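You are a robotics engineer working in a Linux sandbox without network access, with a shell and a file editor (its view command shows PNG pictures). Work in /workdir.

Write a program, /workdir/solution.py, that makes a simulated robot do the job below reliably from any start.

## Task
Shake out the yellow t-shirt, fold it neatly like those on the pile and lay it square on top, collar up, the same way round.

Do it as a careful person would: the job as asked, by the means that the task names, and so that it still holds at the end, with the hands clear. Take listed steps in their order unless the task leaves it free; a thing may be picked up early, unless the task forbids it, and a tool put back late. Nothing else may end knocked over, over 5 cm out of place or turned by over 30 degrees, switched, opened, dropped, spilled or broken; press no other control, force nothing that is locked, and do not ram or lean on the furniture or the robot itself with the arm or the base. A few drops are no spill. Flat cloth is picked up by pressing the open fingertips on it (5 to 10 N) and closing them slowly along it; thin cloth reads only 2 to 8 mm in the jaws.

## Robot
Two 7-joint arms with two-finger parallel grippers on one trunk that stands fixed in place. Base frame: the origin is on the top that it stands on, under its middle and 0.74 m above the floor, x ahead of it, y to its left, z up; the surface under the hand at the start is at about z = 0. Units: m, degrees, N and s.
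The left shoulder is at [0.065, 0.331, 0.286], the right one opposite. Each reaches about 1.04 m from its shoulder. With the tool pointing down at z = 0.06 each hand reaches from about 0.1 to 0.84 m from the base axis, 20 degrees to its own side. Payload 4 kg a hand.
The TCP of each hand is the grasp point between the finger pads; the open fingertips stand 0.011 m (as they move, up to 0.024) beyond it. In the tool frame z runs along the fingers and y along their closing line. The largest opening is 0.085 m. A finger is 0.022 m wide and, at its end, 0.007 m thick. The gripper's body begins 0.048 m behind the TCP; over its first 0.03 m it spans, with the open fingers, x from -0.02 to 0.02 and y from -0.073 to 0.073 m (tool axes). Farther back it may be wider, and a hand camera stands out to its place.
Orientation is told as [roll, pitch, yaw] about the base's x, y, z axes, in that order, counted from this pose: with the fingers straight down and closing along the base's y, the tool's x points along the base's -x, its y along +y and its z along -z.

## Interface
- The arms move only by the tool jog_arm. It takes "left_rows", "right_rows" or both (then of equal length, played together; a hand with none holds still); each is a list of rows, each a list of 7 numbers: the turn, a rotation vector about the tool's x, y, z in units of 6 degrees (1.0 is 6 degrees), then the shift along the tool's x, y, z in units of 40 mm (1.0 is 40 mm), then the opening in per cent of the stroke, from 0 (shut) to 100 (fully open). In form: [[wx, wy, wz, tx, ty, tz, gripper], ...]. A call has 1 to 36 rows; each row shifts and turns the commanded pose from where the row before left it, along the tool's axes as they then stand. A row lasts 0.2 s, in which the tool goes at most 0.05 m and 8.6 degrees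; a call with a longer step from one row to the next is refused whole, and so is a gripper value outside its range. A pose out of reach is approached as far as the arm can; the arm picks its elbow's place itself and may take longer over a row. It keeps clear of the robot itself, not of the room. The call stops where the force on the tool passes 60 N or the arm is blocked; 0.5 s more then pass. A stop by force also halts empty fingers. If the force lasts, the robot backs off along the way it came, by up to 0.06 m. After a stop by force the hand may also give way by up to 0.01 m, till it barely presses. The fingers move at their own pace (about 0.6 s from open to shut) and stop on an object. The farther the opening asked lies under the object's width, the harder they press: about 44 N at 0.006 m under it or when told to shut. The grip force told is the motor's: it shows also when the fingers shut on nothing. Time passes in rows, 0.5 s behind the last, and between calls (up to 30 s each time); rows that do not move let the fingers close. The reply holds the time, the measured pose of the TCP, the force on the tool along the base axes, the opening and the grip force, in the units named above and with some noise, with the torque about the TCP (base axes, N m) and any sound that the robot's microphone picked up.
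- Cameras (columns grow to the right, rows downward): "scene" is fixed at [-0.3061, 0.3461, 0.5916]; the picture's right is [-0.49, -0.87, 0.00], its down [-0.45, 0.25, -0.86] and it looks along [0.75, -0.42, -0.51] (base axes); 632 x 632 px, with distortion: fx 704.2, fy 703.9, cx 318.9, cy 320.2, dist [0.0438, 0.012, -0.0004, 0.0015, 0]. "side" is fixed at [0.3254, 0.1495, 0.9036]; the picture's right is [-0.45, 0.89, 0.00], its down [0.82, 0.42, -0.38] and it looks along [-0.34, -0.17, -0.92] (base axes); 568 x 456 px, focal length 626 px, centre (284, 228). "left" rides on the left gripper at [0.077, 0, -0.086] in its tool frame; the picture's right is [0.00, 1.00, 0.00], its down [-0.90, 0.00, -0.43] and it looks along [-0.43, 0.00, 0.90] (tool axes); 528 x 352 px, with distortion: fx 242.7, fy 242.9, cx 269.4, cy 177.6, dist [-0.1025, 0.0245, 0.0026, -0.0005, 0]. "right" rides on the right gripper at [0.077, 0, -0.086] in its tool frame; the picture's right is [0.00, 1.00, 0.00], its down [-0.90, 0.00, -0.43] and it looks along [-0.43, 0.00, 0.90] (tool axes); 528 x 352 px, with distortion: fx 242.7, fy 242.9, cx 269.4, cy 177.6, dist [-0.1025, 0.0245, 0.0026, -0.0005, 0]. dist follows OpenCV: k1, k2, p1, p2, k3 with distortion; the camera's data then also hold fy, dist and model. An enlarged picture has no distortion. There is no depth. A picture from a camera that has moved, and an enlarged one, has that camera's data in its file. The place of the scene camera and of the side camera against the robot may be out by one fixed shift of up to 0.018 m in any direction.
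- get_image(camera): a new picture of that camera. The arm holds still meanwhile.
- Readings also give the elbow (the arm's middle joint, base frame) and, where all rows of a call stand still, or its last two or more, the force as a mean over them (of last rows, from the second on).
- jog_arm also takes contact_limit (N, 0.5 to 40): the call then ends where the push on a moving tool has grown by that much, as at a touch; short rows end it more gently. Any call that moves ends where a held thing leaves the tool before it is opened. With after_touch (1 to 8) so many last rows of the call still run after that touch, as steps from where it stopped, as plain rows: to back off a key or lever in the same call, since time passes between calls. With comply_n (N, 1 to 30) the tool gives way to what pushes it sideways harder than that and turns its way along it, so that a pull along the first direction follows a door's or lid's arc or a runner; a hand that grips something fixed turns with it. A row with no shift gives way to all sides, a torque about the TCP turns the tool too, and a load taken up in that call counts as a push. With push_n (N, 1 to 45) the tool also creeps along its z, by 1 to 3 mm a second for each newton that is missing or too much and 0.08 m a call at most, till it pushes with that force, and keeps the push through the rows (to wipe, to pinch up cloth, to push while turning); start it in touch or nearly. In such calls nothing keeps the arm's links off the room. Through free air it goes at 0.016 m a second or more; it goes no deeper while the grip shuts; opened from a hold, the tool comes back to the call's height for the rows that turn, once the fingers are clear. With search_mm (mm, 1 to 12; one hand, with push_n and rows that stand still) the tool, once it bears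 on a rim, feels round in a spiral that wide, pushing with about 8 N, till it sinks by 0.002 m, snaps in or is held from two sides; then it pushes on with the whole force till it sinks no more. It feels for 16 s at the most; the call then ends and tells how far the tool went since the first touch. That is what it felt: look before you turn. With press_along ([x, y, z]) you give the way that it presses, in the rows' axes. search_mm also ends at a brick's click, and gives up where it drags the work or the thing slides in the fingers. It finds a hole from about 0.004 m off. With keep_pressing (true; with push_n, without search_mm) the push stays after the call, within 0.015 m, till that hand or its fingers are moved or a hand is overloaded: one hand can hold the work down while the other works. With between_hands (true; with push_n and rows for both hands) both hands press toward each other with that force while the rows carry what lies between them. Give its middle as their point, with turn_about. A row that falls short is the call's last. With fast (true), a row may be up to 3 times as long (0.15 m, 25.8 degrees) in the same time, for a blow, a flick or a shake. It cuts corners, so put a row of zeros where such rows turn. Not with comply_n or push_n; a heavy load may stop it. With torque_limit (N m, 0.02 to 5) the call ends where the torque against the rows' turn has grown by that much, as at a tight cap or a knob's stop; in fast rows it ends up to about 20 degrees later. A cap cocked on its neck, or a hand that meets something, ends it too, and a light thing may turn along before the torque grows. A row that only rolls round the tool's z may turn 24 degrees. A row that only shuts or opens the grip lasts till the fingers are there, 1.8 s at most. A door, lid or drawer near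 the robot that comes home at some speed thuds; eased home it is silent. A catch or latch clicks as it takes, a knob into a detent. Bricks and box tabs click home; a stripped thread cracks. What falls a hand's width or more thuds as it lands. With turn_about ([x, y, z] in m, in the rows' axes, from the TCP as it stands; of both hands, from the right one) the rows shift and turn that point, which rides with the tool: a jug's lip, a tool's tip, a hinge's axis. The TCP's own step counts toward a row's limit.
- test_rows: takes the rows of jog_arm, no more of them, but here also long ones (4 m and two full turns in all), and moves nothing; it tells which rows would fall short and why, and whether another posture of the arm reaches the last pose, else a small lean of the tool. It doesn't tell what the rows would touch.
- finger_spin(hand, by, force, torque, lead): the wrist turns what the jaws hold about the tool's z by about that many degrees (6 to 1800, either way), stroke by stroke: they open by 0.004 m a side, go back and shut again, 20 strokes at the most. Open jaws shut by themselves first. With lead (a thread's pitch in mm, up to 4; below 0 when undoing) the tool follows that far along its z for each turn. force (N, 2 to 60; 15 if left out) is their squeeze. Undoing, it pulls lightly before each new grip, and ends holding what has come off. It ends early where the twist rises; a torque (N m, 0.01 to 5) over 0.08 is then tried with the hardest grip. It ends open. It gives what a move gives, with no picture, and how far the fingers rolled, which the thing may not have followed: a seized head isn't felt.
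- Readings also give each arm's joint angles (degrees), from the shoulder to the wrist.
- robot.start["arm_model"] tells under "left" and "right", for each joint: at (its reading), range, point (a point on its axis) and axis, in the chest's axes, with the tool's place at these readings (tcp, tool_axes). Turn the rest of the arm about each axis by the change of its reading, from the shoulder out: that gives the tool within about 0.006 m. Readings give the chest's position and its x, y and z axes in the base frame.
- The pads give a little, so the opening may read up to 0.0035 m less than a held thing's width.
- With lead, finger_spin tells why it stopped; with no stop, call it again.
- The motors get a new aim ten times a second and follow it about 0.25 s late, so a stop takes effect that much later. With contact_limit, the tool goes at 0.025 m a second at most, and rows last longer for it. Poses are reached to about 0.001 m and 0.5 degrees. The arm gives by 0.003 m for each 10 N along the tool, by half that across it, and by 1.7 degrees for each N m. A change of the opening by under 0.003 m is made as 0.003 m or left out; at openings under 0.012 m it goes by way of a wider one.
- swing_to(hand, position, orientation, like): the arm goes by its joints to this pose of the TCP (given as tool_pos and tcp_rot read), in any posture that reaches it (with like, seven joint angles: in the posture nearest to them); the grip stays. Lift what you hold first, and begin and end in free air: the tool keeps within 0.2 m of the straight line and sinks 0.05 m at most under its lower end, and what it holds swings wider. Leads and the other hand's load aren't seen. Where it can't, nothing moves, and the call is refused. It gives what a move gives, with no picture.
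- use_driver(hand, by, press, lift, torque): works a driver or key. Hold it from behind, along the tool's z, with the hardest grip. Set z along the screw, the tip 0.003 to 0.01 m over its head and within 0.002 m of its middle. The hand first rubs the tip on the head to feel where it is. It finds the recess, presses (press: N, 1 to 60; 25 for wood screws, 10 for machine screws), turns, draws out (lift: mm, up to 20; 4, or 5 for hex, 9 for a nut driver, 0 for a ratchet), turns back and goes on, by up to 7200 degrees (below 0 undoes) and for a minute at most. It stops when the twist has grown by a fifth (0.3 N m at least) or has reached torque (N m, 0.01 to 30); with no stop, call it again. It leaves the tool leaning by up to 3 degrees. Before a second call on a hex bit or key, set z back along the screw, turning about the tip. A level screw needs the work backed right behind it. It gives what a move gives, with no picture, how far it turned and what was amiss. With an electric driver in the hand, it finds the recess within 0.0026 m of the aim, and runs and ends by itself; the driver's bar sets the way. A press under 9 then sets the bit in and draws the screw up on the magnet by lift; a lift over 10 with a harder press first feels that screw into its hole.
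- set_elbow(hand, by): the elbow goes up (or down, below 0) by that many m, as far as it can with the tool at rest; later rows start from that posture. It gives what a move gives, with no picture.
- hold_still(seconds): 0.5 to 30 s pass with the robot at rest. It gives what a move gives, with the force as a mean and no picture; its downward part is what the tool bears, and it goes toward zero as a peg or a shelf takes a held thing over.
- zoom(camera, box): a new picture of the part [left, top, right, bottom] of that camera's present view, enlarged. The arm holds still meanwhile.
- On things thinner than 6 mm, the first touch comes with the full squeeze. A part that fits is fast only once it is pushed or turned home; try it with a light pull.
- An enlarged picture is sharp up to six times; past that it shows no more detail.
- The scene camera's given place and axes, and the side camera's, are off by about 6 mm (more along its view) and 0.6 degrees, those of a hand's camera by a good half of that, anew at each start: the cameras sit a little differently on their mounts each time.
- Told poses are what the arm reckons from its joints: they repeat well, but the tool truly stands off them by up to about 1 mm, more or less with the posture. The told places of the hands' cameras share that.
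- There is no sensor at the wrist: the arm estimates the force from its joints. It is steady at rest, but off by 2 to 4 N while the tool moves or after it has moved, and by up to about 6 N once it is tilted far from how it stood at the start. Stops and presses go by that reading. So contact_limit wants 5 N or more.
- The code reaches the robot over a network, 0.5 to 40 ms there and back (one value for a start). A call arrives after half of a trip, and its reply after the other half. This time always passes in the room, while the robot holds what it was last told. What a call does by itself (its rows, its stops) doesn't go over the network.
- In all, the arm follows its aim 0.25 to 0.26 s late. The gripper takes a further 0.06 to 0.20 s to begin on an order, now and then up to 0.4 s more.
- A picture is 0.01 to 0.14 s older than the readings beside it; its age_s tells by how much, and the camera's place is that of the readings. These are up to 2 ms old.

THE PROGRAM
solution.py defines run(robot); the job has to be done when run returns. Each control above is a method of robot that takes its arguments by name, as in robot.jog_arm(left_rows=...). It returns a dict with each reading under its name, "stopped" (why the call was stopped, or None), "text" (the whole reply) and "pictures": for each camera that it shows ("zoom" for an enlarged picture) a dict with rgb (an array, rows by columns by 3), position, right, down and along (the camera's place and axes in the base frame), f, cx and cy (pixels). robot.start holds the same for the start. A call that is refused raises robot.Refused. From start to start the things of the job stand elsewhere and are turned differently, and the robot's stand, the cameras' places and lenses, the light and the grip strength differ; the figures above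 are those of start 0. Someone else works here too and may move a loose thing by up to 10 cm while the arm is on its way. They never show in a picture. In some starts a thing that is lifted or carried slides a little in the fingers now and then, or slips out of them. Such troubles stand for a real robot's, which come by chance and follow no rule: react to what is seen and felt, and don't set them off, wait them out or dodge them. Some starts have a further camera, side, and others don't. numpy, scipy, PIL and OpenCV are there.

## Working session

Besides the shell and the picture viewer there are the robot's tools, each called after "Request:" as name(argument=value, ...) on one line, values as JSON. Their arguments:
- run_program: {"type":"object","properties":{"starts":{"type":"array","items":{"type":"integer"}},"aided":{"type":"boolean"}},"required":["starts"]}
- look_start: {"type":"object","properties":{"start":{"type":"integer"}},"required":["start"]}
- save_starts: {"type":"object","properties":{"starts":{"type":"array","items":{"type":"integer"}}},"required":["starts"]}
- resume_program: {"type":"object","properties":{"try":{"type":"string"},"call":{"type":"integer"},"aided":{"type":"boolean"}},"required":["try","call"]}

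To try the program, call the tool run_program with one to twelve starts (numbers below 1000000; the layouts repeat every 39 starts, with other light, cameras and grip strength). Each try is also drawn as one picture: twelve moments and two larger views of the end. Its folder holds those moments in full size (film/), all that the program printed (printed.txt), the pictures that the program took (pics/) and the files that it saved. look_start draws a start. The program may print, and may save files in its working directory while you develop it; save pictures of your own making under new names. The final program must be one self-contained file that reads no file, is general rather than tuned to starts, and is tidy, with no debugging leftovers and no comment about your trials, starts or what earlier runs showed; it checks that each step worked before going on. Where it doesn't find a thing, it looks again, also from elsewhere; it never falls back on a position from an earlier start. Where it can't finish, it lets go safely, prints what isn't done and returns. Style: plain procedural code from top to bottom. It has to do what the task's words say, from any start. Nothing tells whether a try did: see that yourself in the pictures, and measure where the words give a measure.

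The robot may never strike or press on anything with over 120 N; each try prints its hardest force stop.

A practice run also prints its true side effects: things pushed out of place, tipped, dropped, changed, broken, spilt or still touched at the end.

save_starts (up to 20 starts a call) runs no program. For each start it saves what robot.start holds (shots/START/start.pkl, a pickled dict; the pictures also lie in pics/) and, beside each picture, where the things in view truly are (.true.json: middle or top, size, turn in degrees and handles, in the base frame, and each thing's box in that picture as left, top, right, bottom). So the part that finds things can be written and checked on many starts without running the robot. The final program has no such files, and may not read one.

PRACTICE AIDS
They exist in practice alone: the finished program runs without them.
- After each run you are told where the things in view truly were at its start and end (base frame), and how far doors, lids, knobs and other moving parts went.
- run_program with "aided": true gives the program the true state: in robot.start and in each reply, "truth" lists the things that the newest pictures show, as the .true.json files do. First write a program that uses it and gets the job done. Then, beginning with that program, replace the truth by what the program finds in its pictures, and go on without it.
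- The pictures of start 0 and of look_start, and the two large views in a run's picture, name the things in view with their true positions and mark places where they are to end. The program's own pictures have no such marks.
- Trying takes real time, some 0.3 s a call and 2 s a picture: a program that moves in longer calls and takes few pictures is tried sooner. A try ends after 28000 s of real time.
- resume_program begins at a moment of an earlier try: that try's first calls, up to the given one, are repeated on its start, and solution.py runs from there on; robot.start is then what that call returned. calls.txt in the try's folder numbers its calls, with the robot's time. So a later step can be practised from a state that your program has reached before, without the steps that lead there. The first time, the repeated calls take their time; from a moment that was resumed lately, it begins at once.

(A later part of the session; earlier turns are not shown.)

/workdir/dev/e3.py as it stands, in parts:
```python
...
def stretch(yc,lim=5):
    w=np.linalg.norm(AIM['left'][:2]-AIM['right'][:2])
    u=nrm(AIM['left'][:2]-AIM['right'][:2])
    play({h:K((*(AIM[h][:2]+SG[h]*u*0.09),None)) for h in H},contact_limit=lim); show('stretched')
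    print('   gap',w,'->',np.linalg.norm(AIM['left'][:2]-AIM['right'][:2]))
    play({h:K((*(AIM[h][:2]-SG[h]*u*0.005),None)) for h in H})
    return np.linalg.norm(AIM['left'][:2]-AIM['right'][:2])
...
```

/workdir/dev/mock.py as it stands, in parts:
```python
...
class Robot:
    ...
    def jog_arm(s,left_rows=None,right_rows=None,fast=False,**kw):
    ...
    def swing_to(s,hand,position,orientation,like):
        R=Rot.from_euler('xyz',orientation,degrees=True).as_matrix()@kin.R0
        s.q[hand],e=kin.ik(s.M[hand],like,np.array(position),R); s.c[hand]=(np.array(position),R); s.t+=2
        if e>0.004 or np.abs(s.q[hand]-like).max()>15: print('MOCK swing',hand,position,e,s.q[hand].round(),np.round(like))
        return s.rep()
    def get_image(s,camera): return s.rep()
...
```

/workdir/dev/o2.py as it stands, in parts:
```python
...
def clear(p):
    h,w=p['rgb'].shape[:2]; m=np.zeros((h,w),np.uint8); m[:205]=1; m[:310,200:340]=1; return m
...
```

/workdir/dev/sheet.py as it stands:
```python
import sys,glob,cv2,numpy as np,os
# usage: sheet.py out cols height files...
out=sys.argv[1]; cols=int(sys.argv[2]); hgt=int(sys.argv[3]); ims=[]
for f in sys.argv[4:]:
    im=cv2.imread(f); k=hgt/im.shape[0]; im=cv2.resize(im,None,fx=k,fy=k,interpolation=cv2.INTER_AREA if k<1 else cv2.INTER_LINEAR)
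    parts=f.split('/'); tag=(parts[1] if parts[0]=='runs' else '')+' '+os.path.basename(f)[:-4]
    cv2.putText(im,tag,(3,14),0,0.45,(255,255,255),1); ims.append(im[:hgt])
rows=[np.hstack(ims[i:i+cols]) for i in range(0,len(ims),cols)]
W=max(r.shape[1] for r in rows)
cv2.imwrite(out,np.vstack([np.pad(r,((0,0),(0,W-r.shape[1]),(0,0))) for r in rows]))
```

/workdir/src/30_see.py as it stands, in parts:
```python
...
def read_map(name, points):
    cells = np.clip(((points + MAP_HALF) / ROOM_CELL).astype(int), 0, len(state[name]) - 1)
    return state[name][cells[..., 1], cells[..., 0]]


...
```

View /workdir/v/a.png

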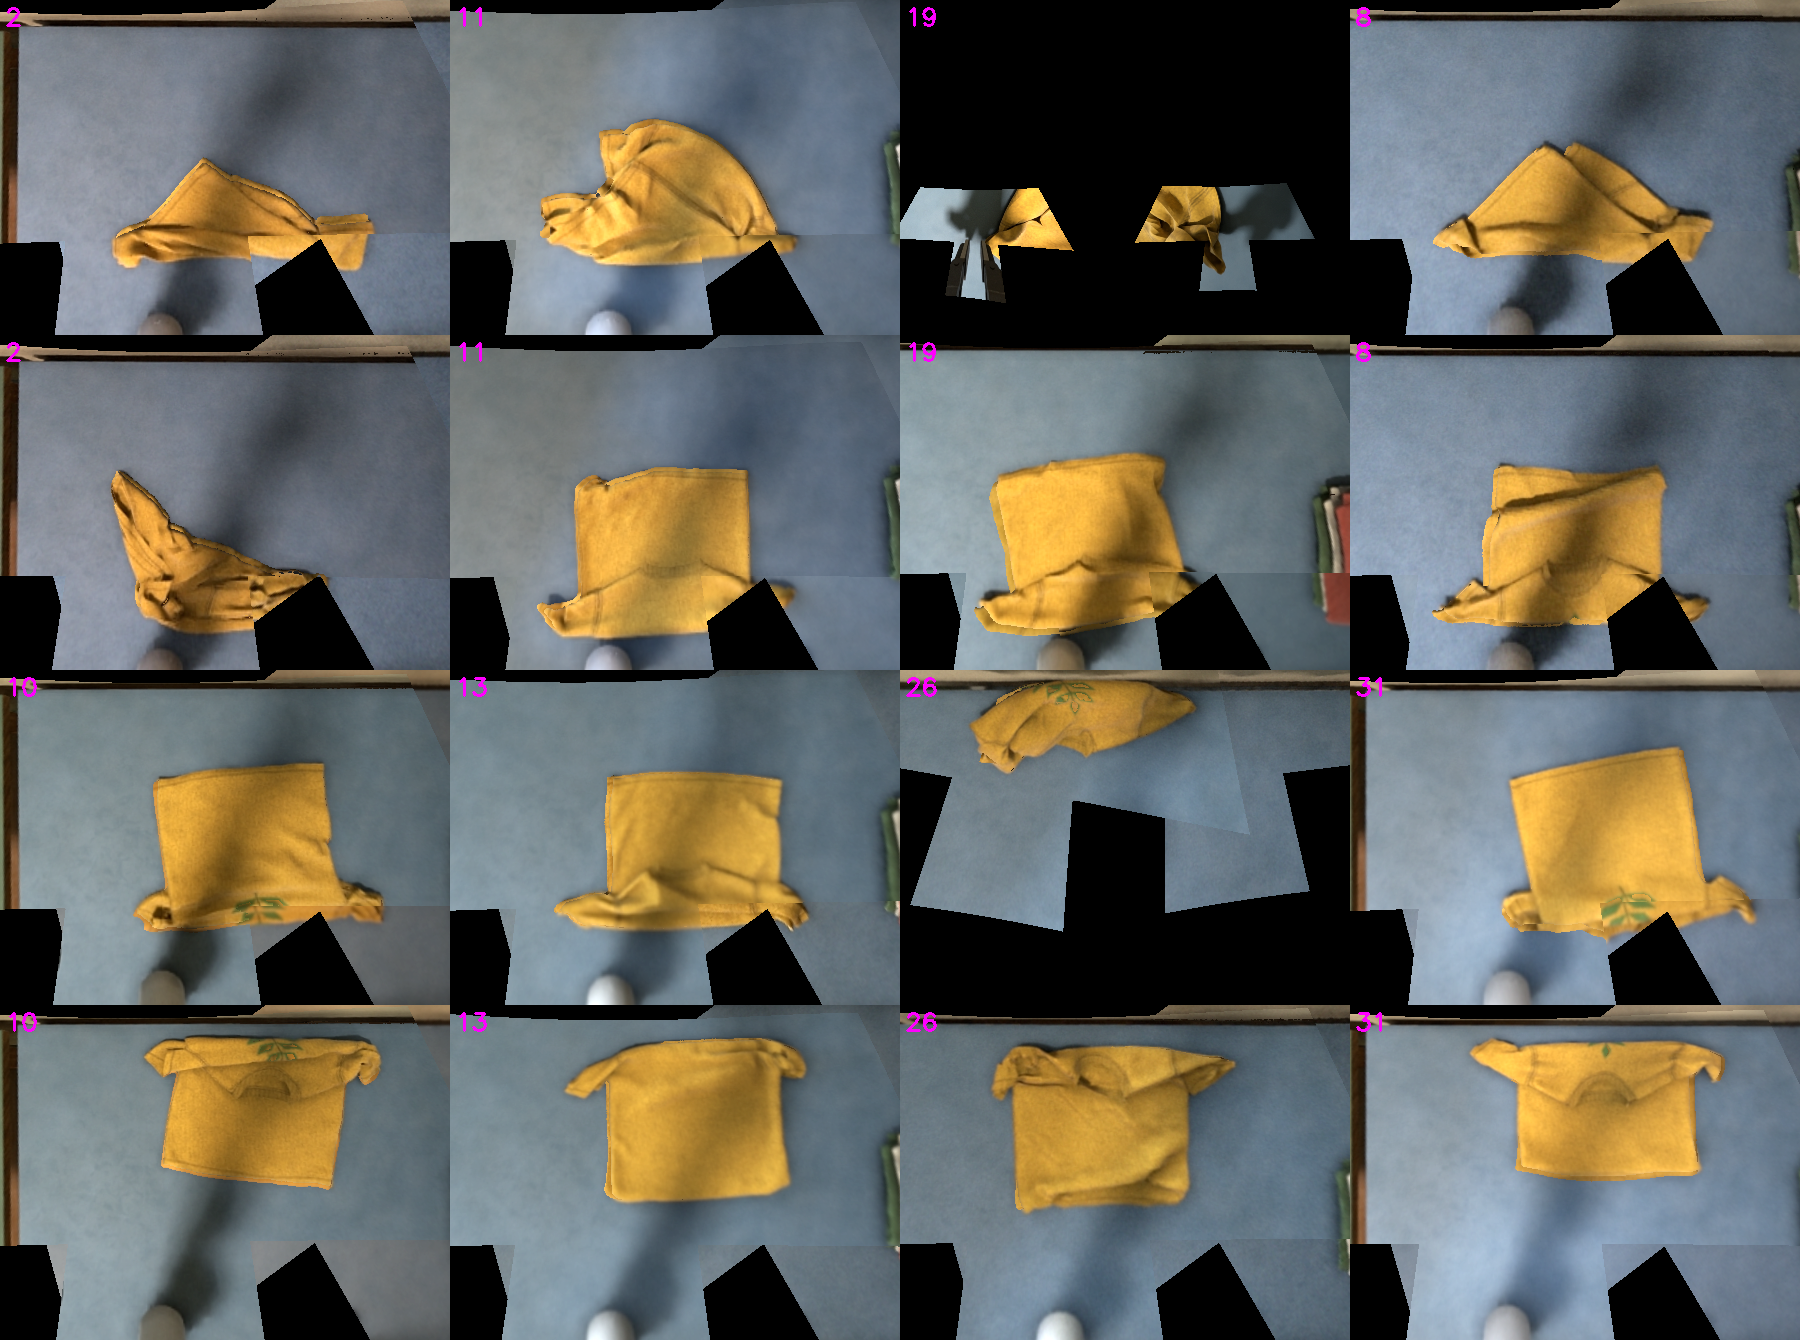

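```bash
cd /workdir && cp solution.py dev/sol_survey.py && cat > solution.py <<'EOF'
import time
def run(robot):
    print('begin', time.strftime('%H:%M:%S'), sorted(robot.start.keys()))
    for i in range(6):
        robot.get_image(camera='left')
    print('end', time.strftime('%H:%M:%S'))
EOF
```

```text
(no output)
```

Request:
resume_program(try="007_start0", call=1, aided=true)

```text
start 0: the program ran to its end; ended at 3 s after 6 calls; force stops 0; side effects: none; picture: runs/008_start0/film.png
truly, at the start (base frame, m): yellow t-shirt middle [0.197, 0.039, 0.03], its own corners (two of the hem, then the upper outer ends) [[0.125, 0.004, 0.002], [0.208, 0.01, 0.005], [0.244, -0.034, 0.001], [0.097, 0.071, 0.001]], the middle of its top edge [0.288, 0.085, 0.009], 18% lying open; folded red t-shirt middle [0.472, -0.264, 0.052], turned -45.0 degrees; folded cream t-shirt middle [0.48, -0.256, 0.031], turned -44.0 degrees; folded green t-shirt middle [0.472, -0.26, 0.01], turned -46.0 degrees
truly, at the end (base frame, m): yellow t-shirt middle [0.197, 0.039, 0.03], its own corners (two of the hem, then the upper outer ends) [[0.125, 0.004, 0.002], [0.208, 0.01, 0.005], [0.244, -0.034, 0.001], [0.097, 0.071, 0.001]], the middle of its top edge [0.288, 0.085, 0.009], 18% lying open; folded red t-shirt middle [0.472, -0.264, 0.052], turned -45.0 degrees; folded cream t-shirt middle [0.48, -0.256, 0.031], turned -44.0 degrees; folded green t-shirt middle [0.472, -0.26, 0.01], turned -46.0 degrees
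begin 00:11:33 ['arm_model', 'chest axes', 'chest position', 'left_elbow', 'left_grip_force', 'left_grip_width', 'left_joint angles', 'left_tcp_rot', 'left_tool_pos', 'left_torque', 'left_wrist_force', 'pictures', 'right_elbow', 'right_grip_force', 'right_grip_width', 'right_joint angles', 'right_tcp_rot', 'right_tool_pos', 'right_torque', 'right_wrist_force', 'stopped', 't', 'text', 'truth']
end 00:11:36
```

Request:
resume_program(try="007_start3", call=1, aided=true)

```text
start 3: the program ran to its end; ended at 3 s after 6 calls; force stops 0; side effects: none; picture: runs/009_start3/film.png
truly, at the start (base frame, m): yellow t-shirt middle [0.251, 0.087, 0.03], its own corners (two of the hem, then the upper outer ends) [[0.194, 0.145, 0.002], [0.226, 0.068, 0.005], [0.196, 0.02, 0.001], [0.249, 0.192, 0.001]], the middle of its top edge [0.323, 0.015, 0.009], 17% lying open; short white candle middle [0.782, 0.725, 0.063], turned -135.0 degrees
truly, at the end (base frame, m): yellow t-shirt middle [0.251, 0.087, 0.03], its own corners (two of the hem, then the upper outer ends) [[0.194, 0.145, 0.002], [0.226, 0.068, 0.005], [0.196, 0.02, 0.001], [0.249, 0.192, 0.001]], the middle of its top edge [0.323, 0.015, 0.009], 17% lying open
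begin 00:12:26 ['arm_model', 'chest axes', 'chest position', 'left_elbow', 'left_grip_force', 'left_grip_width', 'left_joint angles', 'left_tcp_rot', 'left_tool_pos', 'left_torque', 'left_wrist_force', 'pictures', 'right_elbow', 'right_grip_force', 'right_grip_width', 'right_joint angles', 'right_tcp_rot', 'right_tool_pos', 'right_torque', 'right_wrist_force', 'stopped', 't', 'text', 'truth']
end 00:12:30
```

```bash
cd /workdir
python3 - <<'EOF'
import pickle,json,numpy as np
d=pickle.load(open('shots/2/start.pkl','rb'))
for h in d['arm_model']: print(h,d['arm_model'][h]['range'])
print(d['pictures']['left'].keys())
for s in range(39):
    T={}
    for c in ('scene','left','right','side'):
        try:
            for t in json.load(open(f'shots/{s}/pics/000_{c}.true.json'))['things']: T[t['name']]=t
        except Exception: pass
    r=T.get('folded red t-shirt'); y=T.get('yellow t-shirt')
    if r:
        c=np.array([np.cos(np.radians(r['yaw']+90)),np.sin(np.radians(r['yaw']+90))])
        print(s,r['centre'][:2],r['yaw'],'wall',round(c@r['centre'][:2]+0.386,2),'heap',y and y['centre'][:2])
    else: print(s,None,'heap',y and y['centre'][:2])
EOF
grep -h " q " runs/006_start8/printed.txt | sed 's/F.*q/q/' | head -40
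```

```text
left [[-175.0, 175.0], [-126.0, 126.0], [-175.0, 175.0], [2.0, 145.0], [-175.0, 175.0], [-117.0, 117.0], [-175.0, 175.0]]
right [[-175.0, 175.0], [-126.0, 126.0], [-175.0, 175.0], [2.0, 145.0], [-175.0, 175.0], [-117.0, 117.0], [-175.0, 175.0]]
dict_keys(['position', 'right', 'down', 'along', 'f', 'cx', 'cy', 'fy', 'dist', 'model', 'age_s', 'rgb'])
0 [0.472, -0.264] -45.0 wall 0.53 heap [0.197, 0.039]
1 [0.297, -0.37] -90.0 wall 0.68 heap [0.316, 0.133]
2 [0.297, -0.37] -90.0 wall 0.68 heap [0.389, 0.078]
3 None heap [0.251, 0.087]
4 [0.347, -0.27] -90.0 wall 0.73 heap [0.378, 0.223]
5 [0.613, -0.405] -45.0 wall 0.53 heap [0.368, -0.081]
6 [0.613, -0.405] -45.0 wall 0.53 heap [0.373, -0.054]
7 [0.542, -0.335] -45.0 wall 0.53 heap [0.206, -0.028]
8 [0.297, -0.32] -90.0 wall 0.68 heap [0.394, 0.146]
9 None heap [0.263, -0.144]
10 [0.297, -0.37] -90.0 wall 0.68 heap [0.314, 0.099]
11 [0.347, -0.32] -90.0 wall 0.73 heap [0.401, 0.138]
12 [0.436, -0.158] -45.0 wall 0.58 heap [0.105, 0.184]
13 [0.347, -0.32] -90.0 wall 0.73 heap [0.367, 0.113]
14 [0.542, -0.335] -45.0 wall 0.53 heap [0.266, -0.048]
15 [0.613, -0.405] -45.0 wall 0.53 heap [0.323, -0.081]
16 [0.613, -0.335] -45.0 wall 0.58 heap [0.359, 0.048]
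17 [0.542, -0.405] -45.0 wall 0.48 heap [0.291, -0.123]
18 [0.72, 0.047] 0.0 wall 0.43 heap [0.279, 0.113]
19 [0.297, -0.27] -90.0 wall 0.68 heap [0.366, 0.17]
20 [0.613, -0.405] -45.0 wall 0.53 heap [0.283, -0.082]
21 [0.542, -0.405] -45.0 wall 0.48 heap [0.26, -0.082]
22 [0.297, -0.42] -90.0 wall 0.68 heap [0.393, 0.069]
23 None heap [0.501, 0.077]
24 [0.347, -0.42] -90.0 wall 0.73 heap [0.418, 0.046]
25 [0.347, -0.32] -90.0 wall 0.73 heap [0.444, 0.117]
26 [0.297, -0.32] -90.0 wall 0.68 heap [0.298, 0.184]
27 None heap [0.263, -0.068]
28 None heap [0.39, -0.003]
29 [0.297, -0.32] -90.0 wall 0.68 heap [0.387, 0.123]
30 None heap [0.362, 0.081]
31 [0.297, -0.37] -90.0 wall 0.68 heap [0.378, 0.132]
32 [0.347, -0.27] -90.0 wall 0.73 heap [0.438, 0.204]
33 [0.347, -0.42] -90.0 wall 0.73 heap [0.451, 0.044]
34 [0.347, -0.32] -90.0 wall 0.73 heap [0.357, 0.156]
35 [0.347, -0.42] -90.0 wall 0.73 heap [0.42, 0.054]
36 [0.542, -0.335] -45.0 wall 0.53 heap [0.275, 0.074]
37 [0.347, -0.42] -90.0 wall 0.73 heap [0.435, 0.026]
38 [0.613, -0.335] -45.0 wall 0.58 heap [0.294, -0.014]
    l [ 0.454  0.364  0.302  0.    -0.1    0.1  ] q [121 -45  80  95  44  94 138]
    r [ 0.376  0.001  0.353 -0.1   -0.1   -0.2  ] q [ 46  20   0  73   0  87 134]
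    r [   0.4     -0.25     0.4     -0.023    0.097 -166.8  ] q [15  5  2 84  0 91  1]
    l [  0.394   0.146   0.16   -0.263   0.144 151.3  ] q [ 28  21   0 111   0  48   0]
    l [  0.394   0.146   0.064   0.144   0.263 151.3  ] q [ 29  32   0 118   0  31  -1]
    l [  0.4     0.1     0.58   15.071 -10.204 145.9  ] q [ 29   7  -6  50   1 105  -1]
    l [  0.401   0.479   0.201   0.132  -0.052 203.5  ] q [ -2  16  28 110 -10  56  11]
    r [   0.45     0.05     0.35    -0.141    0.002 -136.   ] q [ 39  34 -11  52   6  94  -4]
    r [  0.462   0.302   0.031   3.379   5.269 -71.267] q [ 54  76 -19  25  19  74  46]
    l [  0.421   0.45    0.401  -0.095  -0.032 198.4  ] q [ 3  9 26 80 -4 92  5]
    r [   0.379    0.03     0.743   28.657   32.059 -131.579] q [ 48  21 -14   3  13 114   0]
    l [  0.45    0.22    0.35   -0.096   0.027 164.2  ] q [22 13  9 84 -2 84  2]
    r [   0.4     -0.198    0.301   -0.012    0.316 -159.3  ] q [16  9 -6 98  1 73 -1]
    l [ 0.412  0.023  0.027 -0.211 -0.189 86.9  ] q [ 35  44  -9 102  10  36  44]
    l [  0.55    0.463   0.451   3.097  -0.165 178.797] q [ -8  28  17  44 -10 106  22]
    r [   0.547   -0.061    0.45     5.902    4.232 -178.585] q [ 27  33  -4  36   1 105 -28]
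    l [  0.551   0.463   0.452   3.374  -0.73  177.782] q [ -9  28  17  44 -10 106  23]
    r [   0.545   -0.059    0.451    5.656    5.361 -177.237] q [ 26  32  -4  36   0 104 -27]
    l [  0.59    0.46    0.473   3.538   0.853 177.631] q [-10  38  16  22 -12 118  20]
    r [   0.576   -0.056    0.466    6.168    3.535 -177.718] q [ 27  44  -3  11   2 118 -26]
    l [  0.24    0.457   0.038  -8.804  -6.507 178.412] q [-26  30  12 138 -15  24  53]
    r [   0.246   -0.057    0.039    0.593    0.221 -177.999] q [ 54  32  -2 128   4  20 -58]
    l [  0.502   0.333   0.447   0.086   0.802 181.001] q [  4  19   7  58  -2 103   1]
    r [   0.502   -0.007    0.447    5.035    2.94  -143.83 ] q [ 35  32  -5  37   3 105  -1]
    l [  0.411   0.193   0.028   0.326  -0.153 188.499] q [ 22  36   1 120  -2  23 -28]
    r [  0.279  -0.037   0.027   0.197  -0.105 -91.4  ] q [ 43  37 -14 122  22  24  14]
    l [  0.448   0.395   0.544  14.514   1.111 179.365] q [  1   4  14  60  -3 102  12]
    r [   0.437   -0.006    0.541   12.532   12.418 -173.353] q [ 35  18  -8  44   2 101 -35]
    l [  0.451   0.447   0.542  12.346   2.887 179.234] q [ -4   8  17  56  -4 104  21]
    r [   0.435   -0.056    0.541   11.532    9.117 -173.144] q [ 31  15  -7  47   2 103 -30]
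    l [  0.449   0.442   0.542  11.445   3.324 179.349] q [ -4   8  16  55  -3 105  19]
    r [   0.435   -0.052    0.541   11.239    8.352 -173.347] q [ 32  16  -7  45   3 105 -31]
    l [  0.189   0.448   0.035 -15.029 -13.08  179.162] q [-30  34  16 138 -15  30  61]
    r [   0.19    -0.046    0.035    0.111   -0.088 -173.5  ] q [ 61  32  -6 131  12  18 -70]
    l [  0.499   0.33    0.45   -0.101   0.2   180.2  ] q [  4  18   6  58  -2 104   2]
    r [   0.501   -0.001    0.449    4.77     3.641 -143.595] q [ 33  33 -10  36   6 106  -3]
```

```bash
cd /workdir && python3 dev/sheet.py v/a.png 3 400 runs/006_start8/pics/0{33_left,34_right,35_scene,51_left,52_right,53_scene}.png
```

```text
(no output)
```

View /workdir/v/a.png

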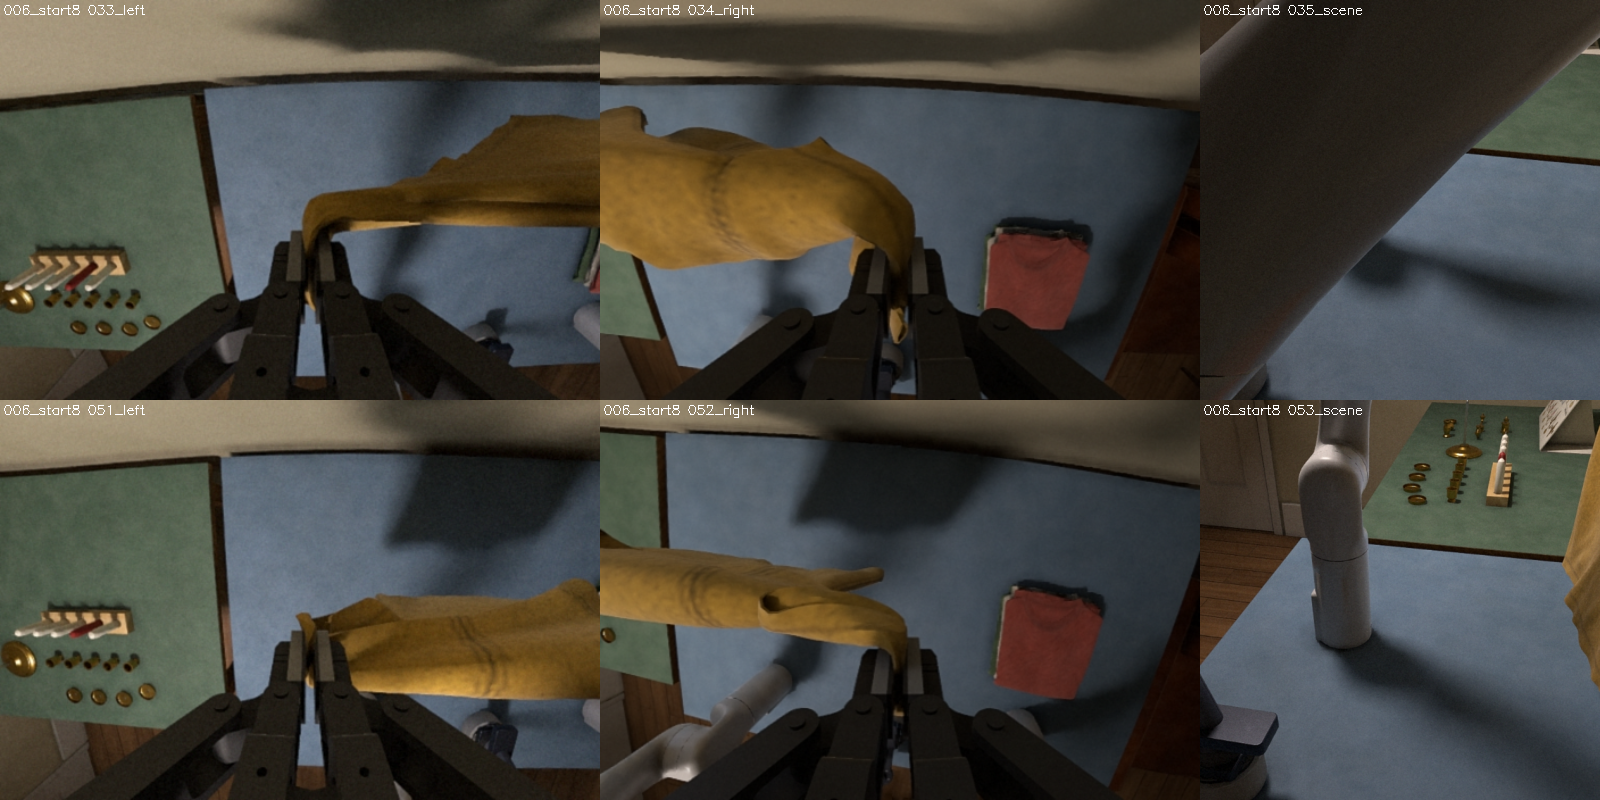

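```bash
cd /workdir && cat > src/10_head.py <<'EOF'
"""Shake out the yellow t-shirt, fold it like those on the pile and lay it on top.

The shirt is hung up by its far ends and laid down again until its hem shows. Held by the hem it is
shaken and laid on its front. Then both sides and the lower half are folded onto its back, and the
parcel is turned over as it is carried onto the pile. Every step starts from a new look.

A pose is seven numbers: the place of the fingertips (x, y, z), a tilt toward x and y on top of the
lean that the arm needs there, the yaw (degrees) and the opening (per cent). A path is an array of
poses. A cost tells in metres how far a path or a place falls short of the room that it needs.
"""
from itertools import product

import cv2
import numpy as np
from scipy.ndimage import map_coordinates
from scipy.spatial.transform import Rotation

HANDS = ("left", "right")
SIDE = {"left": 1, "right": -1}
OTHER = {"left": "right", "right": "left"}
FOOT = {"left": np.array([0.06, 0.33]), "right": np.array([0.06, -0.33])}
SHOULDER_Z, UPPER_ARM, FOREARM, HAND_LENGTH = 0.286, 0.421, 0.314, 0.334
STROKE = 0.085
TOOL_DOWN = np.diag([-1.0, 1.0, -1.0])
POST = (([-0.03, 0, 0.0], [-0.03, 0, 0.08], 0.052), ([0.03, 0, 0.1], [-0.12, 0, 0.1], 0.04),
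        ([-0.035, 0, 0.1], [-0.15, 0, 0.85], 0.025))  # the trunk's post: ends and radius of its parts

state = {}  # the robot, its last reply and what is known of the room


class Trouble(Exception):
    """A step did not work as it should."""


# ---------------------------------------------------------------- geometry

def unit(degrees):
    angle = np.radians(degrees)
    return np.stack([np.cos(angle), np.sin(angle)], -1)


def bearing(vector):
    return np.degrees(np.arctan2(vector[..., 1], vector[..., 0]))


def wrapped(degrees):
    return (degrees + 180) % 360 - 180


def length(vector):
    return np.sqrt(np.einsum("...i,...i", vector, vector))


def direction(vector):
    return vector / np.maximum(length(vector), 1e-9)[..., None]


def leftward(vector):
    return np.stack([-vector[..., 1], vector[..., 0]], -1)


def over(value):
    return np.maximum(value, 0.0)


def joined(plane, height):
    return np.concatenate([plane, np.broadcast_to(height, plane.shape[:-1])[..., None]], -1)


def gap_to_line(point, start, end):
    """Distance from a point to the stretch between start and end."""
    line = np.subtract(end, start)
    share = np.clip(np.sum((point - start) * line, -1) / np.maximum(np.sum(line * line, -1), 1e-9), 0, 1)
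    return length(start + share[..., None] * line - point)


def placed(frame, points):
    """Table places of points given as (ahead, left) in a frame (x, y, bearing), or in many frames."""
    ahead, points = unit(frame[..., 2])[..., None, :], np.asarray(points)
    return frame[..., None, :2] + points[..., :1] * ahead + points[..., 1:] * leftward(ahead)


def local(frame, places):
    ahead = unit(frame[2])
    return (places - frame[:2]) @ np.array([ahead, leftward(ahead)]).T


def lattice(*steps):
    return np.stack(np.meshgrid(*steps, indexing="ij"), -1).reshape(-1, len(steps))


def resampled(path, at):
    """A path's poses at these, also fractional, places in it."""
    return np.stack([np.interp(at, np.arange(len(path)), column) for column in path.T], -1)


EOF
cat > src/20_arms.py <<'EOF'
# ---------------------------------------------------------------- what the arms can do

def bends(out, up):
    """Shoulder and elbow angles that put the wrist this far out from the shoulder and above it."""
    span = np.clip(np.hypot(out, up), 0.15, UPPER_ARM + FOREARM - 0.001)
    shoulder = np.arctan2(out, up) - np.arccos((UPPER_ARM ** 2 + span ** 2 - FOREARM ** 2) / (2 * UPPER_ARM * span))
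    elbow = np.arccos((span ** 2 - UPPER_ARM ** 2 - FOREARM ** 2) / (2 * UPPER_ARM * FOREARM))
    return np.degrees(shoulder), np.degrees(elbow)


def posture(reach, height, lean):
    """Shoulder, elbow and wrist angles of an arm in one upright plane, and the cost of its joint limits."""
    out = reach - HAND_LENGTH * np.sin(np.radians(lean))
    up = height + HAND_LENGTH * np.cos(np.radians(lean)) - SHOULDER_Z
    shoulder, elbow = bends(out, up)
    wrist, span = 180 - lean - shoulder - elbow, np.hypot(out, up)
    return shoulder, elbow, wrist, over(span - 0.724) + over(0.26 - span) + 0.004 * over(wrist - 108)


def lean_table():
    """The least outward lean of the tool for each centimetre of reach and height."""
    leans = np.arange(-50.0, 90.0)
    cost = posture(np.arange(130)[:, None, None] / 100, np.arange(90)[:, None] / 100, leans)[3]
    return leans[np.argmin(cost + 1e-4 * np.abs(leans), -1)]


LEAN_TABLE = lean_table()
BALL_RADII = np.array([0.05, 0.05, 0.05, 0.055, 0.045, 0.045, 0.05, 0.045, 0.05, 0.04, 0.035, 0.02])


def lean_of(hand, path):
    """The tool's whole lean toward x and y."""
    out = path[..., :2] - FOOT[hand]
    cells = np.reshape([length(out), path[..., 2]], (2, -1)) * 100
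    lean = map_coordinates(LEAN_TABLE, cells, order=1, mode="nearest").reshape(path.shape[:-1])
    return lean[..., None] * direction(out) + path[..., 3:5]


def twist_of(hand, path):
    """How far the yaw lies from the middle of the last joint's range."""
    return path[..., 5] - bearing(path[..., :2] - FOOT[hand]) - 180 * SIDE[hand]


def tool_axes(hand, path):
    tip = Rotation.from_rotvec(joined(-leftward(lean_of(hand, path)), 0.0), degrees=True)
    return (tip * Rotation.from_rotvec(path[:, 5:6] * [0, 0, 1], degrees=True)).as_matrix() @ TOOL_DOWN


def fingertips(opening):
    """How far the fingertips stand beyond the TCP."""
    return np.interp(opening, [0, 20, 40, 60, 80, 100], [0.024, 0.025, 0.024, 0.021, 0.017, 0.011])


def poses(places, height, jaws, opening=0.0):
    """Poses over these places with the jaws closing along this bearing."""
    return np.stack(np.broadcast_arrays(places[..., 0], places[..., 1], height, 0.0, 0.0, jaws - 90.0, opening), -1)


def polar_poses(hand, azimuth, reach, height, twist, opening=0.0):
    places = FOOT[hand] + np.asarray(reach)[..., None] * unit(azimuth)
    return poses(places, height, azimuth + 180 * SIDE[hand] + twist + 90, opening)


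def arm_balls(hand, path):
    """Middles of balls that fill the arm, from the shoulder to the fingertips, cameras included."""
    tip, lean, out = path[..., :3], lean_of(hand, path), direction(path[..., :2] - FOOT[hand])
    back = joined(-np.sin(np.radians(lean)), np.cos(np.radians(length(lean))))
    shoulder, wrist = joined(FOOT[hand], SHOULDER_Z), tip + HAND_LENGTH * back
    angle = np.radians(bends(np.sum((wrist - shoulder)[..., :2] * out, -1), wrist[..., 2] - SHOULDER_Z)[0])
    upper = UPPER_ARM * joined(out * np.sin(angle)[..., None], np.cos(angle))
    fore, camera = wrist - shoulder - upper, joined(-unit(path[..., 5]), 0.0)
    return np.stack([shoulder + upper * share for share in (0, 0.33, 0.67, 1)]
                    + [wrist - fore * share for share in (0.67, 0.33, 0)]
                    + [tip + back * up + camera * aside
                       for up, aside in ((0.22, 0), (0.11, 0), (0.19, 0.06), (0.11, 0.07), (0.02, 0))], -2)


def strain(hand, path):
    """Cost of each pose of one arm: joint limits, the table's edges (walls), the post and its own foot."""
    balls, out = arm_balls(hand, path), path[..., :2] - FOOT[hand]
    lean = np.sum(lean_of(hand, path) * direction(out), -1)
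    twist = np.abs(twist_of(hand, path))
    cost = 3 * posture(length(out), path[..., 2], lean)[3] + 0.004 * over(twist - 150) + 1e-5 * twist
    cost += 0.004 * over(np.abs(bearing(out)) - 168)
    cost += 0.0005 * np.abs(lean) * (path[..., 2] < 0.03)
    cost += 3 * over(BALL_RADII[3:] + 0.025 - read_map("wall", balls[..., 3:, :2])).max(-1)
    for start, end, radius in POST + ((joined(FOOT[hand], 0.0), joined(FOOT[hand], 0.33), 0.05),):
        cost += 3 * over(BALL_RADII[4:] + radius + 0.025 - gap_to_line(balls[..., 4:, :], start, end)).max(-1)
    return cost


def clash(left, right):
    """Cost of each pair of poses for the arms coming near each other."""
    gaps = length(arm_balls("left", left)[..., None, :] - arm_balls("right", right)[..., None, :, :])
    return 3 * over(BALL_RADII[:, None] + BALL_RADII + 0.04 - gaps).max((-1, -2))


def turn_hands(paths):
    """For many paths of one or both hands: the least cost of each, and the paths with the jaws turned for it."""
    ways = {}
    for hand, path in paths.items():
        halves = np.floor(twist_of(hand, path).mean(-1) / 180)[:, None, None]
        turned = [path - (halves + more) * [0, 0, 0, 0, 0, 180, 0] for more in (0, 1)]
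        ways[hand] = [(way, strain(hand, way).sum(-1)) for way in turned]
    choices = list(product(*ways.values()))
    costs = np.array([sum(cost for _, cost in choice) for choice in choices])
    if len(paths) == 2:
        costs += [clash(left, right).sum(-1) for (left, _), (right, _) in choices]
    best = costs.argmin(0), np.arange(costs.shape[1])
    return costs[best], {hand: np.array([choice[n][0] for choice in choices])[best] for n, hand in enumerate(paths)}


def share_out(paths):
    """Ways to give one or two paths to the hands."""
    if len(paths) == 1:
        return [{hand: paths[0]} for hand in HANDS]
    return [dict(zip(HANDS, order)) for order in (paths, paths[::-1])]


def job_cost(paths):
    return np.min([turn_hands(way)[0] for way in share_out(paths)], 0)


def easiest(ways, extra=0.0):
    """The least cost among ways, each with many paths for its hands, its number and its paths."""
    plans = [turn_hands(way) for way in ways]
    costs = np.array([cost for cost, _ in plans]) + extra
    way, number = np.unravel_index(costs.argmin(), costs.shape)
    return costs[way, number], number, {hand: path[number] for hand, path in plans[way][1].items()}


# ---------------------------------------------------------------- moving

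def note(reply):
    state["reply"] = reply
    return reply


def tool_now(hand):
    reply = state["reply"]
    axes = Rotation.from_euler("xyz", reply[hand + "_tcp_rot"], degrees=True).as_matrix() @ TOOL_DOWN
    return np.array(reply[hand + "_tool_pos"]), axes


def where(hand):
    """The pose that a hand has now."""
    place, axes = tool_now(hand)
    pose = np.r_[place + fingertips(state["opening"][hand]) * axes[:, 2], 0, 0, 0, state["opening"][hand]]
    lean = direction(axes[:2, 2]) * np.degrees(np.arccos(np.clip(-axes[2, 2], -1, 1)))
    upright = Rotation.from_rotvec(joined(leftward(lean), 0.0), degrees=True).as_matrix() @ axes
    pose[3:6] = *(lean - lean_of(hand, pose)), bearing(-upright[:2, 0])
    pose[5] -= 360 * np.round((twist_of(hand, pose) + SIDE[hand] * state["reply"][hand + "_joint angles"][6]) / 360)
    return pose


def changed(pose, shift=(0.0, 0.0), height=None, opening=None):
    pose = np.array(pose)
    pose[..., :2] += shift
    pose[..., 2] = pose[..., 2] if height is None else height
    pose[..., 6] = pose[..., 6] if opening is None else opening
    return pose


def in_rows(paths, pace, turn):
    """Poses along the hands' paths that lie one row apart."""
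    fine = {hand: resampled(path, np.linspace(0, len(path) - 1, 121)) for hand, path in paths.items()}
    effort = np.full(120, 1e-9)
    for hand, path in fine.items():
        axes = Rotation.from_matrix(tool_axes(hand, path))
        turned = np.degrees((axes[:-1].inv() * axes[1:]).magnitude())
        effort = np.max([effort, length(np.diff(path[:, :3], axis=0)) / pace, turned / turn], 0)
    spent = np.r_[0, effort.cumsum()]
    at = np.interp(np.linspace(0, spent[-1], int(np.ceil(spent[-1])) + 1)[1:], spent, np.arange(121))
    return {hand: resampled(path, at) for hand, path in fine.items()}


def move(*steps, pace=0.045, **options):
    """Take the hands through the steps, each of which holds a pose or a path for each moving hand."""
    paths = {hand: where(hand)[None] for hand in steps[0]}
    for step in steps:
        legs = {hand: np.vstack([paths[hand][-1], step[hand]]) for hand in paths}
        for hand, leg in in_rows(legs, pace, 24 if options.get("fast") else 8).items():
            paths[hand] = np.vstack([paths[hand], leg])
    rows = {}
    for hand, path in paths.items():
        axes = tool_axes(hand, path)
        places = path[:, :3] - fingertips(path[:, 6:]) * axes[:, :, 2]
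        before = Rotation.from_matrix(axes[:-1]).inv()
        turns = (before * Rotation.from_matrix(axes[1:])).as_rotvec(degrees=True) / 6
        rows[hand] = np.c_[turns, before.apply(np.diff(places, axis=0)) / 0.04, np.clip(path[1:, 6], 0, 100)]
    for first in range(0, len(path) - 1, 36):
        parts = {hand + "_rows": rows[hand][first:first + 36].tolist() for hand in rows}
        reply = note(state["robot"].jog_arm(**parts, **options))
        state["opening"].update({hand: parts[hand + "_rows"][-1][6] for hand in rows})
        if reply["stopped"] and "contact_limit" in options:
            return
        if reply["stopped"]:
            raise Trouble("the arm was stopped: " + str(reply["stopped"]))
    for hand, path in paths.items():
        if "push_n" not in options and length(where(hand)[:3] - path[-1, :3]) > 0.025:
            raise Trouble(f"the {hand} hand did not get to its place")


def swing(hand, pose):
    """Go to a pose by the joints, so that the arm ends in its plain, upright posture."""
    axes, out = tool_axes(hand, pose[None])[0], pose[:2] - FOOT[hand]
    shoulder, elbow, wrist, _ = posture(length(out), pose[2], lean_of(hand, pose) @ direction(out))
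    angles = [-SIDE[hand] * bearing(out), shoulder, 0, elbow, 0, wrist, -SIDE[hand] * twist_of(hand, pose)]
    reply = note(state["robot"].swing_to(
        hand=hand, position=(pose[:3] - fingertips(state["opening"][hand]) * axes[:, 2]).tolist(),
        orientation=Rotation.from_matrix(axes @ TOOL_DOWN).as_euler("xyz", degrees=True).tolist(),
        like=[float(angle) for angle in angles]))
    if reply["stopped"]:
        raise Trouble("the arm was stopped: " + str(reply["stopped"]))


def straighten(hand):
    """Bring an elbow that has wandered back to its place."""
    pose = where(hand)
    if length(arm_balls(hand, pose)[3] - state["reply"][hand + "_elbow"]) > 0.11 and pose[2] > 0.15:
        swing(hand, pose)


def arcs(hand, goal, clear):
    """Ways round the arm's foot to a pose, more or less drawn in and above the height clear."""
    ends, share = np.array([where(hand), goal]), np.linspace(0, 1, 13)
    out = ends[:, :2] - FOOT[hand]
    azimuth, reach, twist = (np.interp(share, [0, 1], part) for part in (bearing(out), length(out), twist_of(hand, ends)))
    ways, middle = [], np.minimum(3 * np.minimum(share, 1 - share), 1)
    for pull, rise in ((0, 0), (0.07, 0), (0.15, 0), (0.25, 0.4), (0.4, 0.5)):
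        way = resampled(ends, share)
        drawn = np.maximum(reach - pull * middle, np.minimum(reach, 0.16))
        way[:, [0, 1, 5]] = polar_poses(hand, azimuth, drawn, 0.0, twist)[:, [0, 1, 5]]
        way[:, 2] = np.maximum(way[:, 2], np.maximum(clear, rise * middle))
        ways.append((way, 0.01 * pull))
    return ways


def travel(goals, clear=0.13):
    """Take both hands to their goals through free air, together or one after the other."""
    steps = np.arange(25)
    timings = ((steps / 2, steps / 2, 0.0), (steps, steps - 12, 0.003), (steps - 12, steps, 0.003))
    lefts, rights, costs = [], [], []
    for (left, left_cost), (right, right_cost), (left_at, right_at, delay) in product(
            arcs("left", goals["left"], clear), arcs("right", goals["right"], clear), timings):
        lefts.append(resampled(left, left_at))
        rights.append(resampled(right, right_at))
        costs.append(left_cost + right_cost + delay)
    lefts, rights = np.array(lefts), np.array(rights)
    best = np.argmin(costs + (strain("left", lefts) + strain("right", rights) + clash(lefts, rights)).max(-1))
    move({"left": lefts[best, 0], "right": rights[best, 0]},
         {"left": np.vstack([lefts[best], goals["left"]]), "right": np.vstack([rights[best], goals["right"]])})


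def out_of_the_way(hand, path):
    """Where a hand best waits while the other one follows a path."""
    now = where(hand)
    azimuth, reach, height = lattice(np.arange(-165, 166, 15), [0.2, 0.3, 0.42], [0.25, 0.42]).T
    rests = polar_poses(hand, azimuth, reach, height, np.clip(twist_of(hand, now), -140, 140), now[6])
    rests = np.vstack([rests, changed(now, height=max(now[2], 0.25))])
    pair = {hand: rests[:, None], OTHER[hand]: path[None]}
    near = over(0.3 - length(rests[:, None, :2] - path[:, :2]).min(-1))
    cost = strain(hand, rests) + clash(pair["left"], pair["right"]).max(-1) + 0.2 * near
    return rests[np.argmin(cost + 0.02 * length(rests[:, :3] - now[:3]))]


def go_to(paths, clear=0.13):
    """Take the hands to where their paths begin; a hand without one makes room."""
    goals = {hand: paths[hand][0] if hand in paths else out_of_the_way(hand, paths[OTHER[hand]]) for hand in HANDS}
    travel(goals, clear)


EOF
python3 - <<'EOF'
exec(open('/workdir/src/10_head.py').read()+open('/workdir/src/20_arms.py').read())
np.set_printoptions(linewidth=220)
print(LEAN_TABLE[5:105:5,::5].astype(int))
c=posture(np.arange(130)[:,None]/100,np.arange(90)/100,LEAN_TABLE)[3]
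print((c[5:105:5,::5]*100).round().astype(int))
EOF
```

```text
[[-39 -39 -36 -28  -6   0   0   0   5  21  31  40  46  53  59  64  70  76]
 [-29 -28 -23 -14   0   0   0   0   0   9  21  31  39  46  53  59  65  72]
 [-19 -17 -12  -4   0   0   0   0   0   2  14  24  33  41  48  55  61  68]
 [-10  -8  -3   0   0   0   0   0   0   0  10  20  28  36  44  51  58  65]
 [ -1   0   0   0   0   0   0   0   0   0   7  17  25  33  41  48  56  63]
 [  0   0   0   0   0   0   0   0   0   0   6  15  23  31  39  46  54  62]
 [  0   0   0   0   0   0   0   0   0   0   6  15  23  30  38  46  53  62]
 [  0   0   0   0   0   0   0   0   0   0   7  15  23  30  38  45  54  63]
 [  0   0   0   0   0   0   0   0   0   2   9  16  24  31  39  47  56  65]
 [  0   0   0   0   0   0   0   0   0   5  12  19  26  33  41  50  59  67]
 [  0   0   0   0   0   0   0   0   2   8  15  22  29  37  45  53  61  69]
 [  0   0   0   0   0   0   0   1   7  13  19  26  34  42  49  57  65  73]
 [  0   0   0   0   0   0   3   8  13  19  26  32  39  46  54  61  68  76]
 [  0   0   0   1   4   7  11  16  21  26  32  38  45  51  58  65  73  81]
 [  5   6   7  10  12  15  19  23  28  33  38  44  50  57  64  71  78  86]
 [ 14  15  16  18  20  23  27  31  35  40  45  51  57  63  69  76  84  89]
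 [ 23  23  24  26  28  31  35  38  42  47  52  57  63  69  76  83  89  89]
 [ 32  33  34  35  37  40  43  46  50  55  60  65  71  77  84  89  89  89]
 [ 43  43  44  45  47  49  52  55  59  64  69  74  80  88  89  89  89  89]
 [ 59  57  56  57  58  60  63  66  70  75  81  87  89  89  89  89  89  89]]
[[ 0  0  0  0  0  0  0  0  0  0  0  0  0  0  0  0  0  0]
 [ 0  0  0  0  0  0  0  0  0  0  0  0  0  0  0  0  0  0]
 [ 0  0  0  0  0  0  0  0  0  0  0  0  0  0  0  0  0  0]
 [ 0  0  0  0  0  0  0  0  0  0  0  0  0  0  0  0  0  0]
 [ 0  0  0  0  0  0  0  0  0  0  0  0  0  0  0  0  0  0]
 [ 0  0  0  0  0  0  0  0  0  0  0  0  0  0  0  0  0  0]
 [ 0  0  0  0  0  0  0  0  0  0  0  0  0  0  0  0  0  0]
 [ 0  0  0  0  0  0  0  0  0  0  0  0  0  0  0  0  0  0]
 [ 0  0  0  0  0  0  0  0  0  0  0  0  0  0  0  0  0  0]
 [ 0  0  0  0  0  0  0  0  0  0  0  0  0  0  0  0  0  0]
 [ 0  0  0  0  0  0  0  0  0  0  0  0  0  0  0  0  0  0]
 [ 0  0  0  0  0  0  0  0  0  0  0  0  0  0  0  0  0  0]
 [ 0  0  0  0  0  0  0  0  0  0  0  0  0  0  0  0  0  0]
 [ 0  0  0  0  0  0  0  0  0  0  0  0  0  0  0  0  0  0]
 [ 0  0  0  0  0  0  0  0  0  0  0  0  0  0  0  0  0  0]
 [ 0  0  0  0  0  0  0  0  0  0  0  0  0  0  0  0  0  1]
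 [ 0  0  0  0  0  0  0  0  0  0  0  0  0  0  0  0  1  4]
 [ 0  0  0  0  0  0  0  0  0  0  0  0  0  0  0  1  4  8]
 [ 0  0  0  0  0  0  0  0  0  0  0  0  0  0  2  5  8 12]
 [ 0  0  0  0  0  0  0  0  0  0  0  0  1  4  6  9 12 15]]
```

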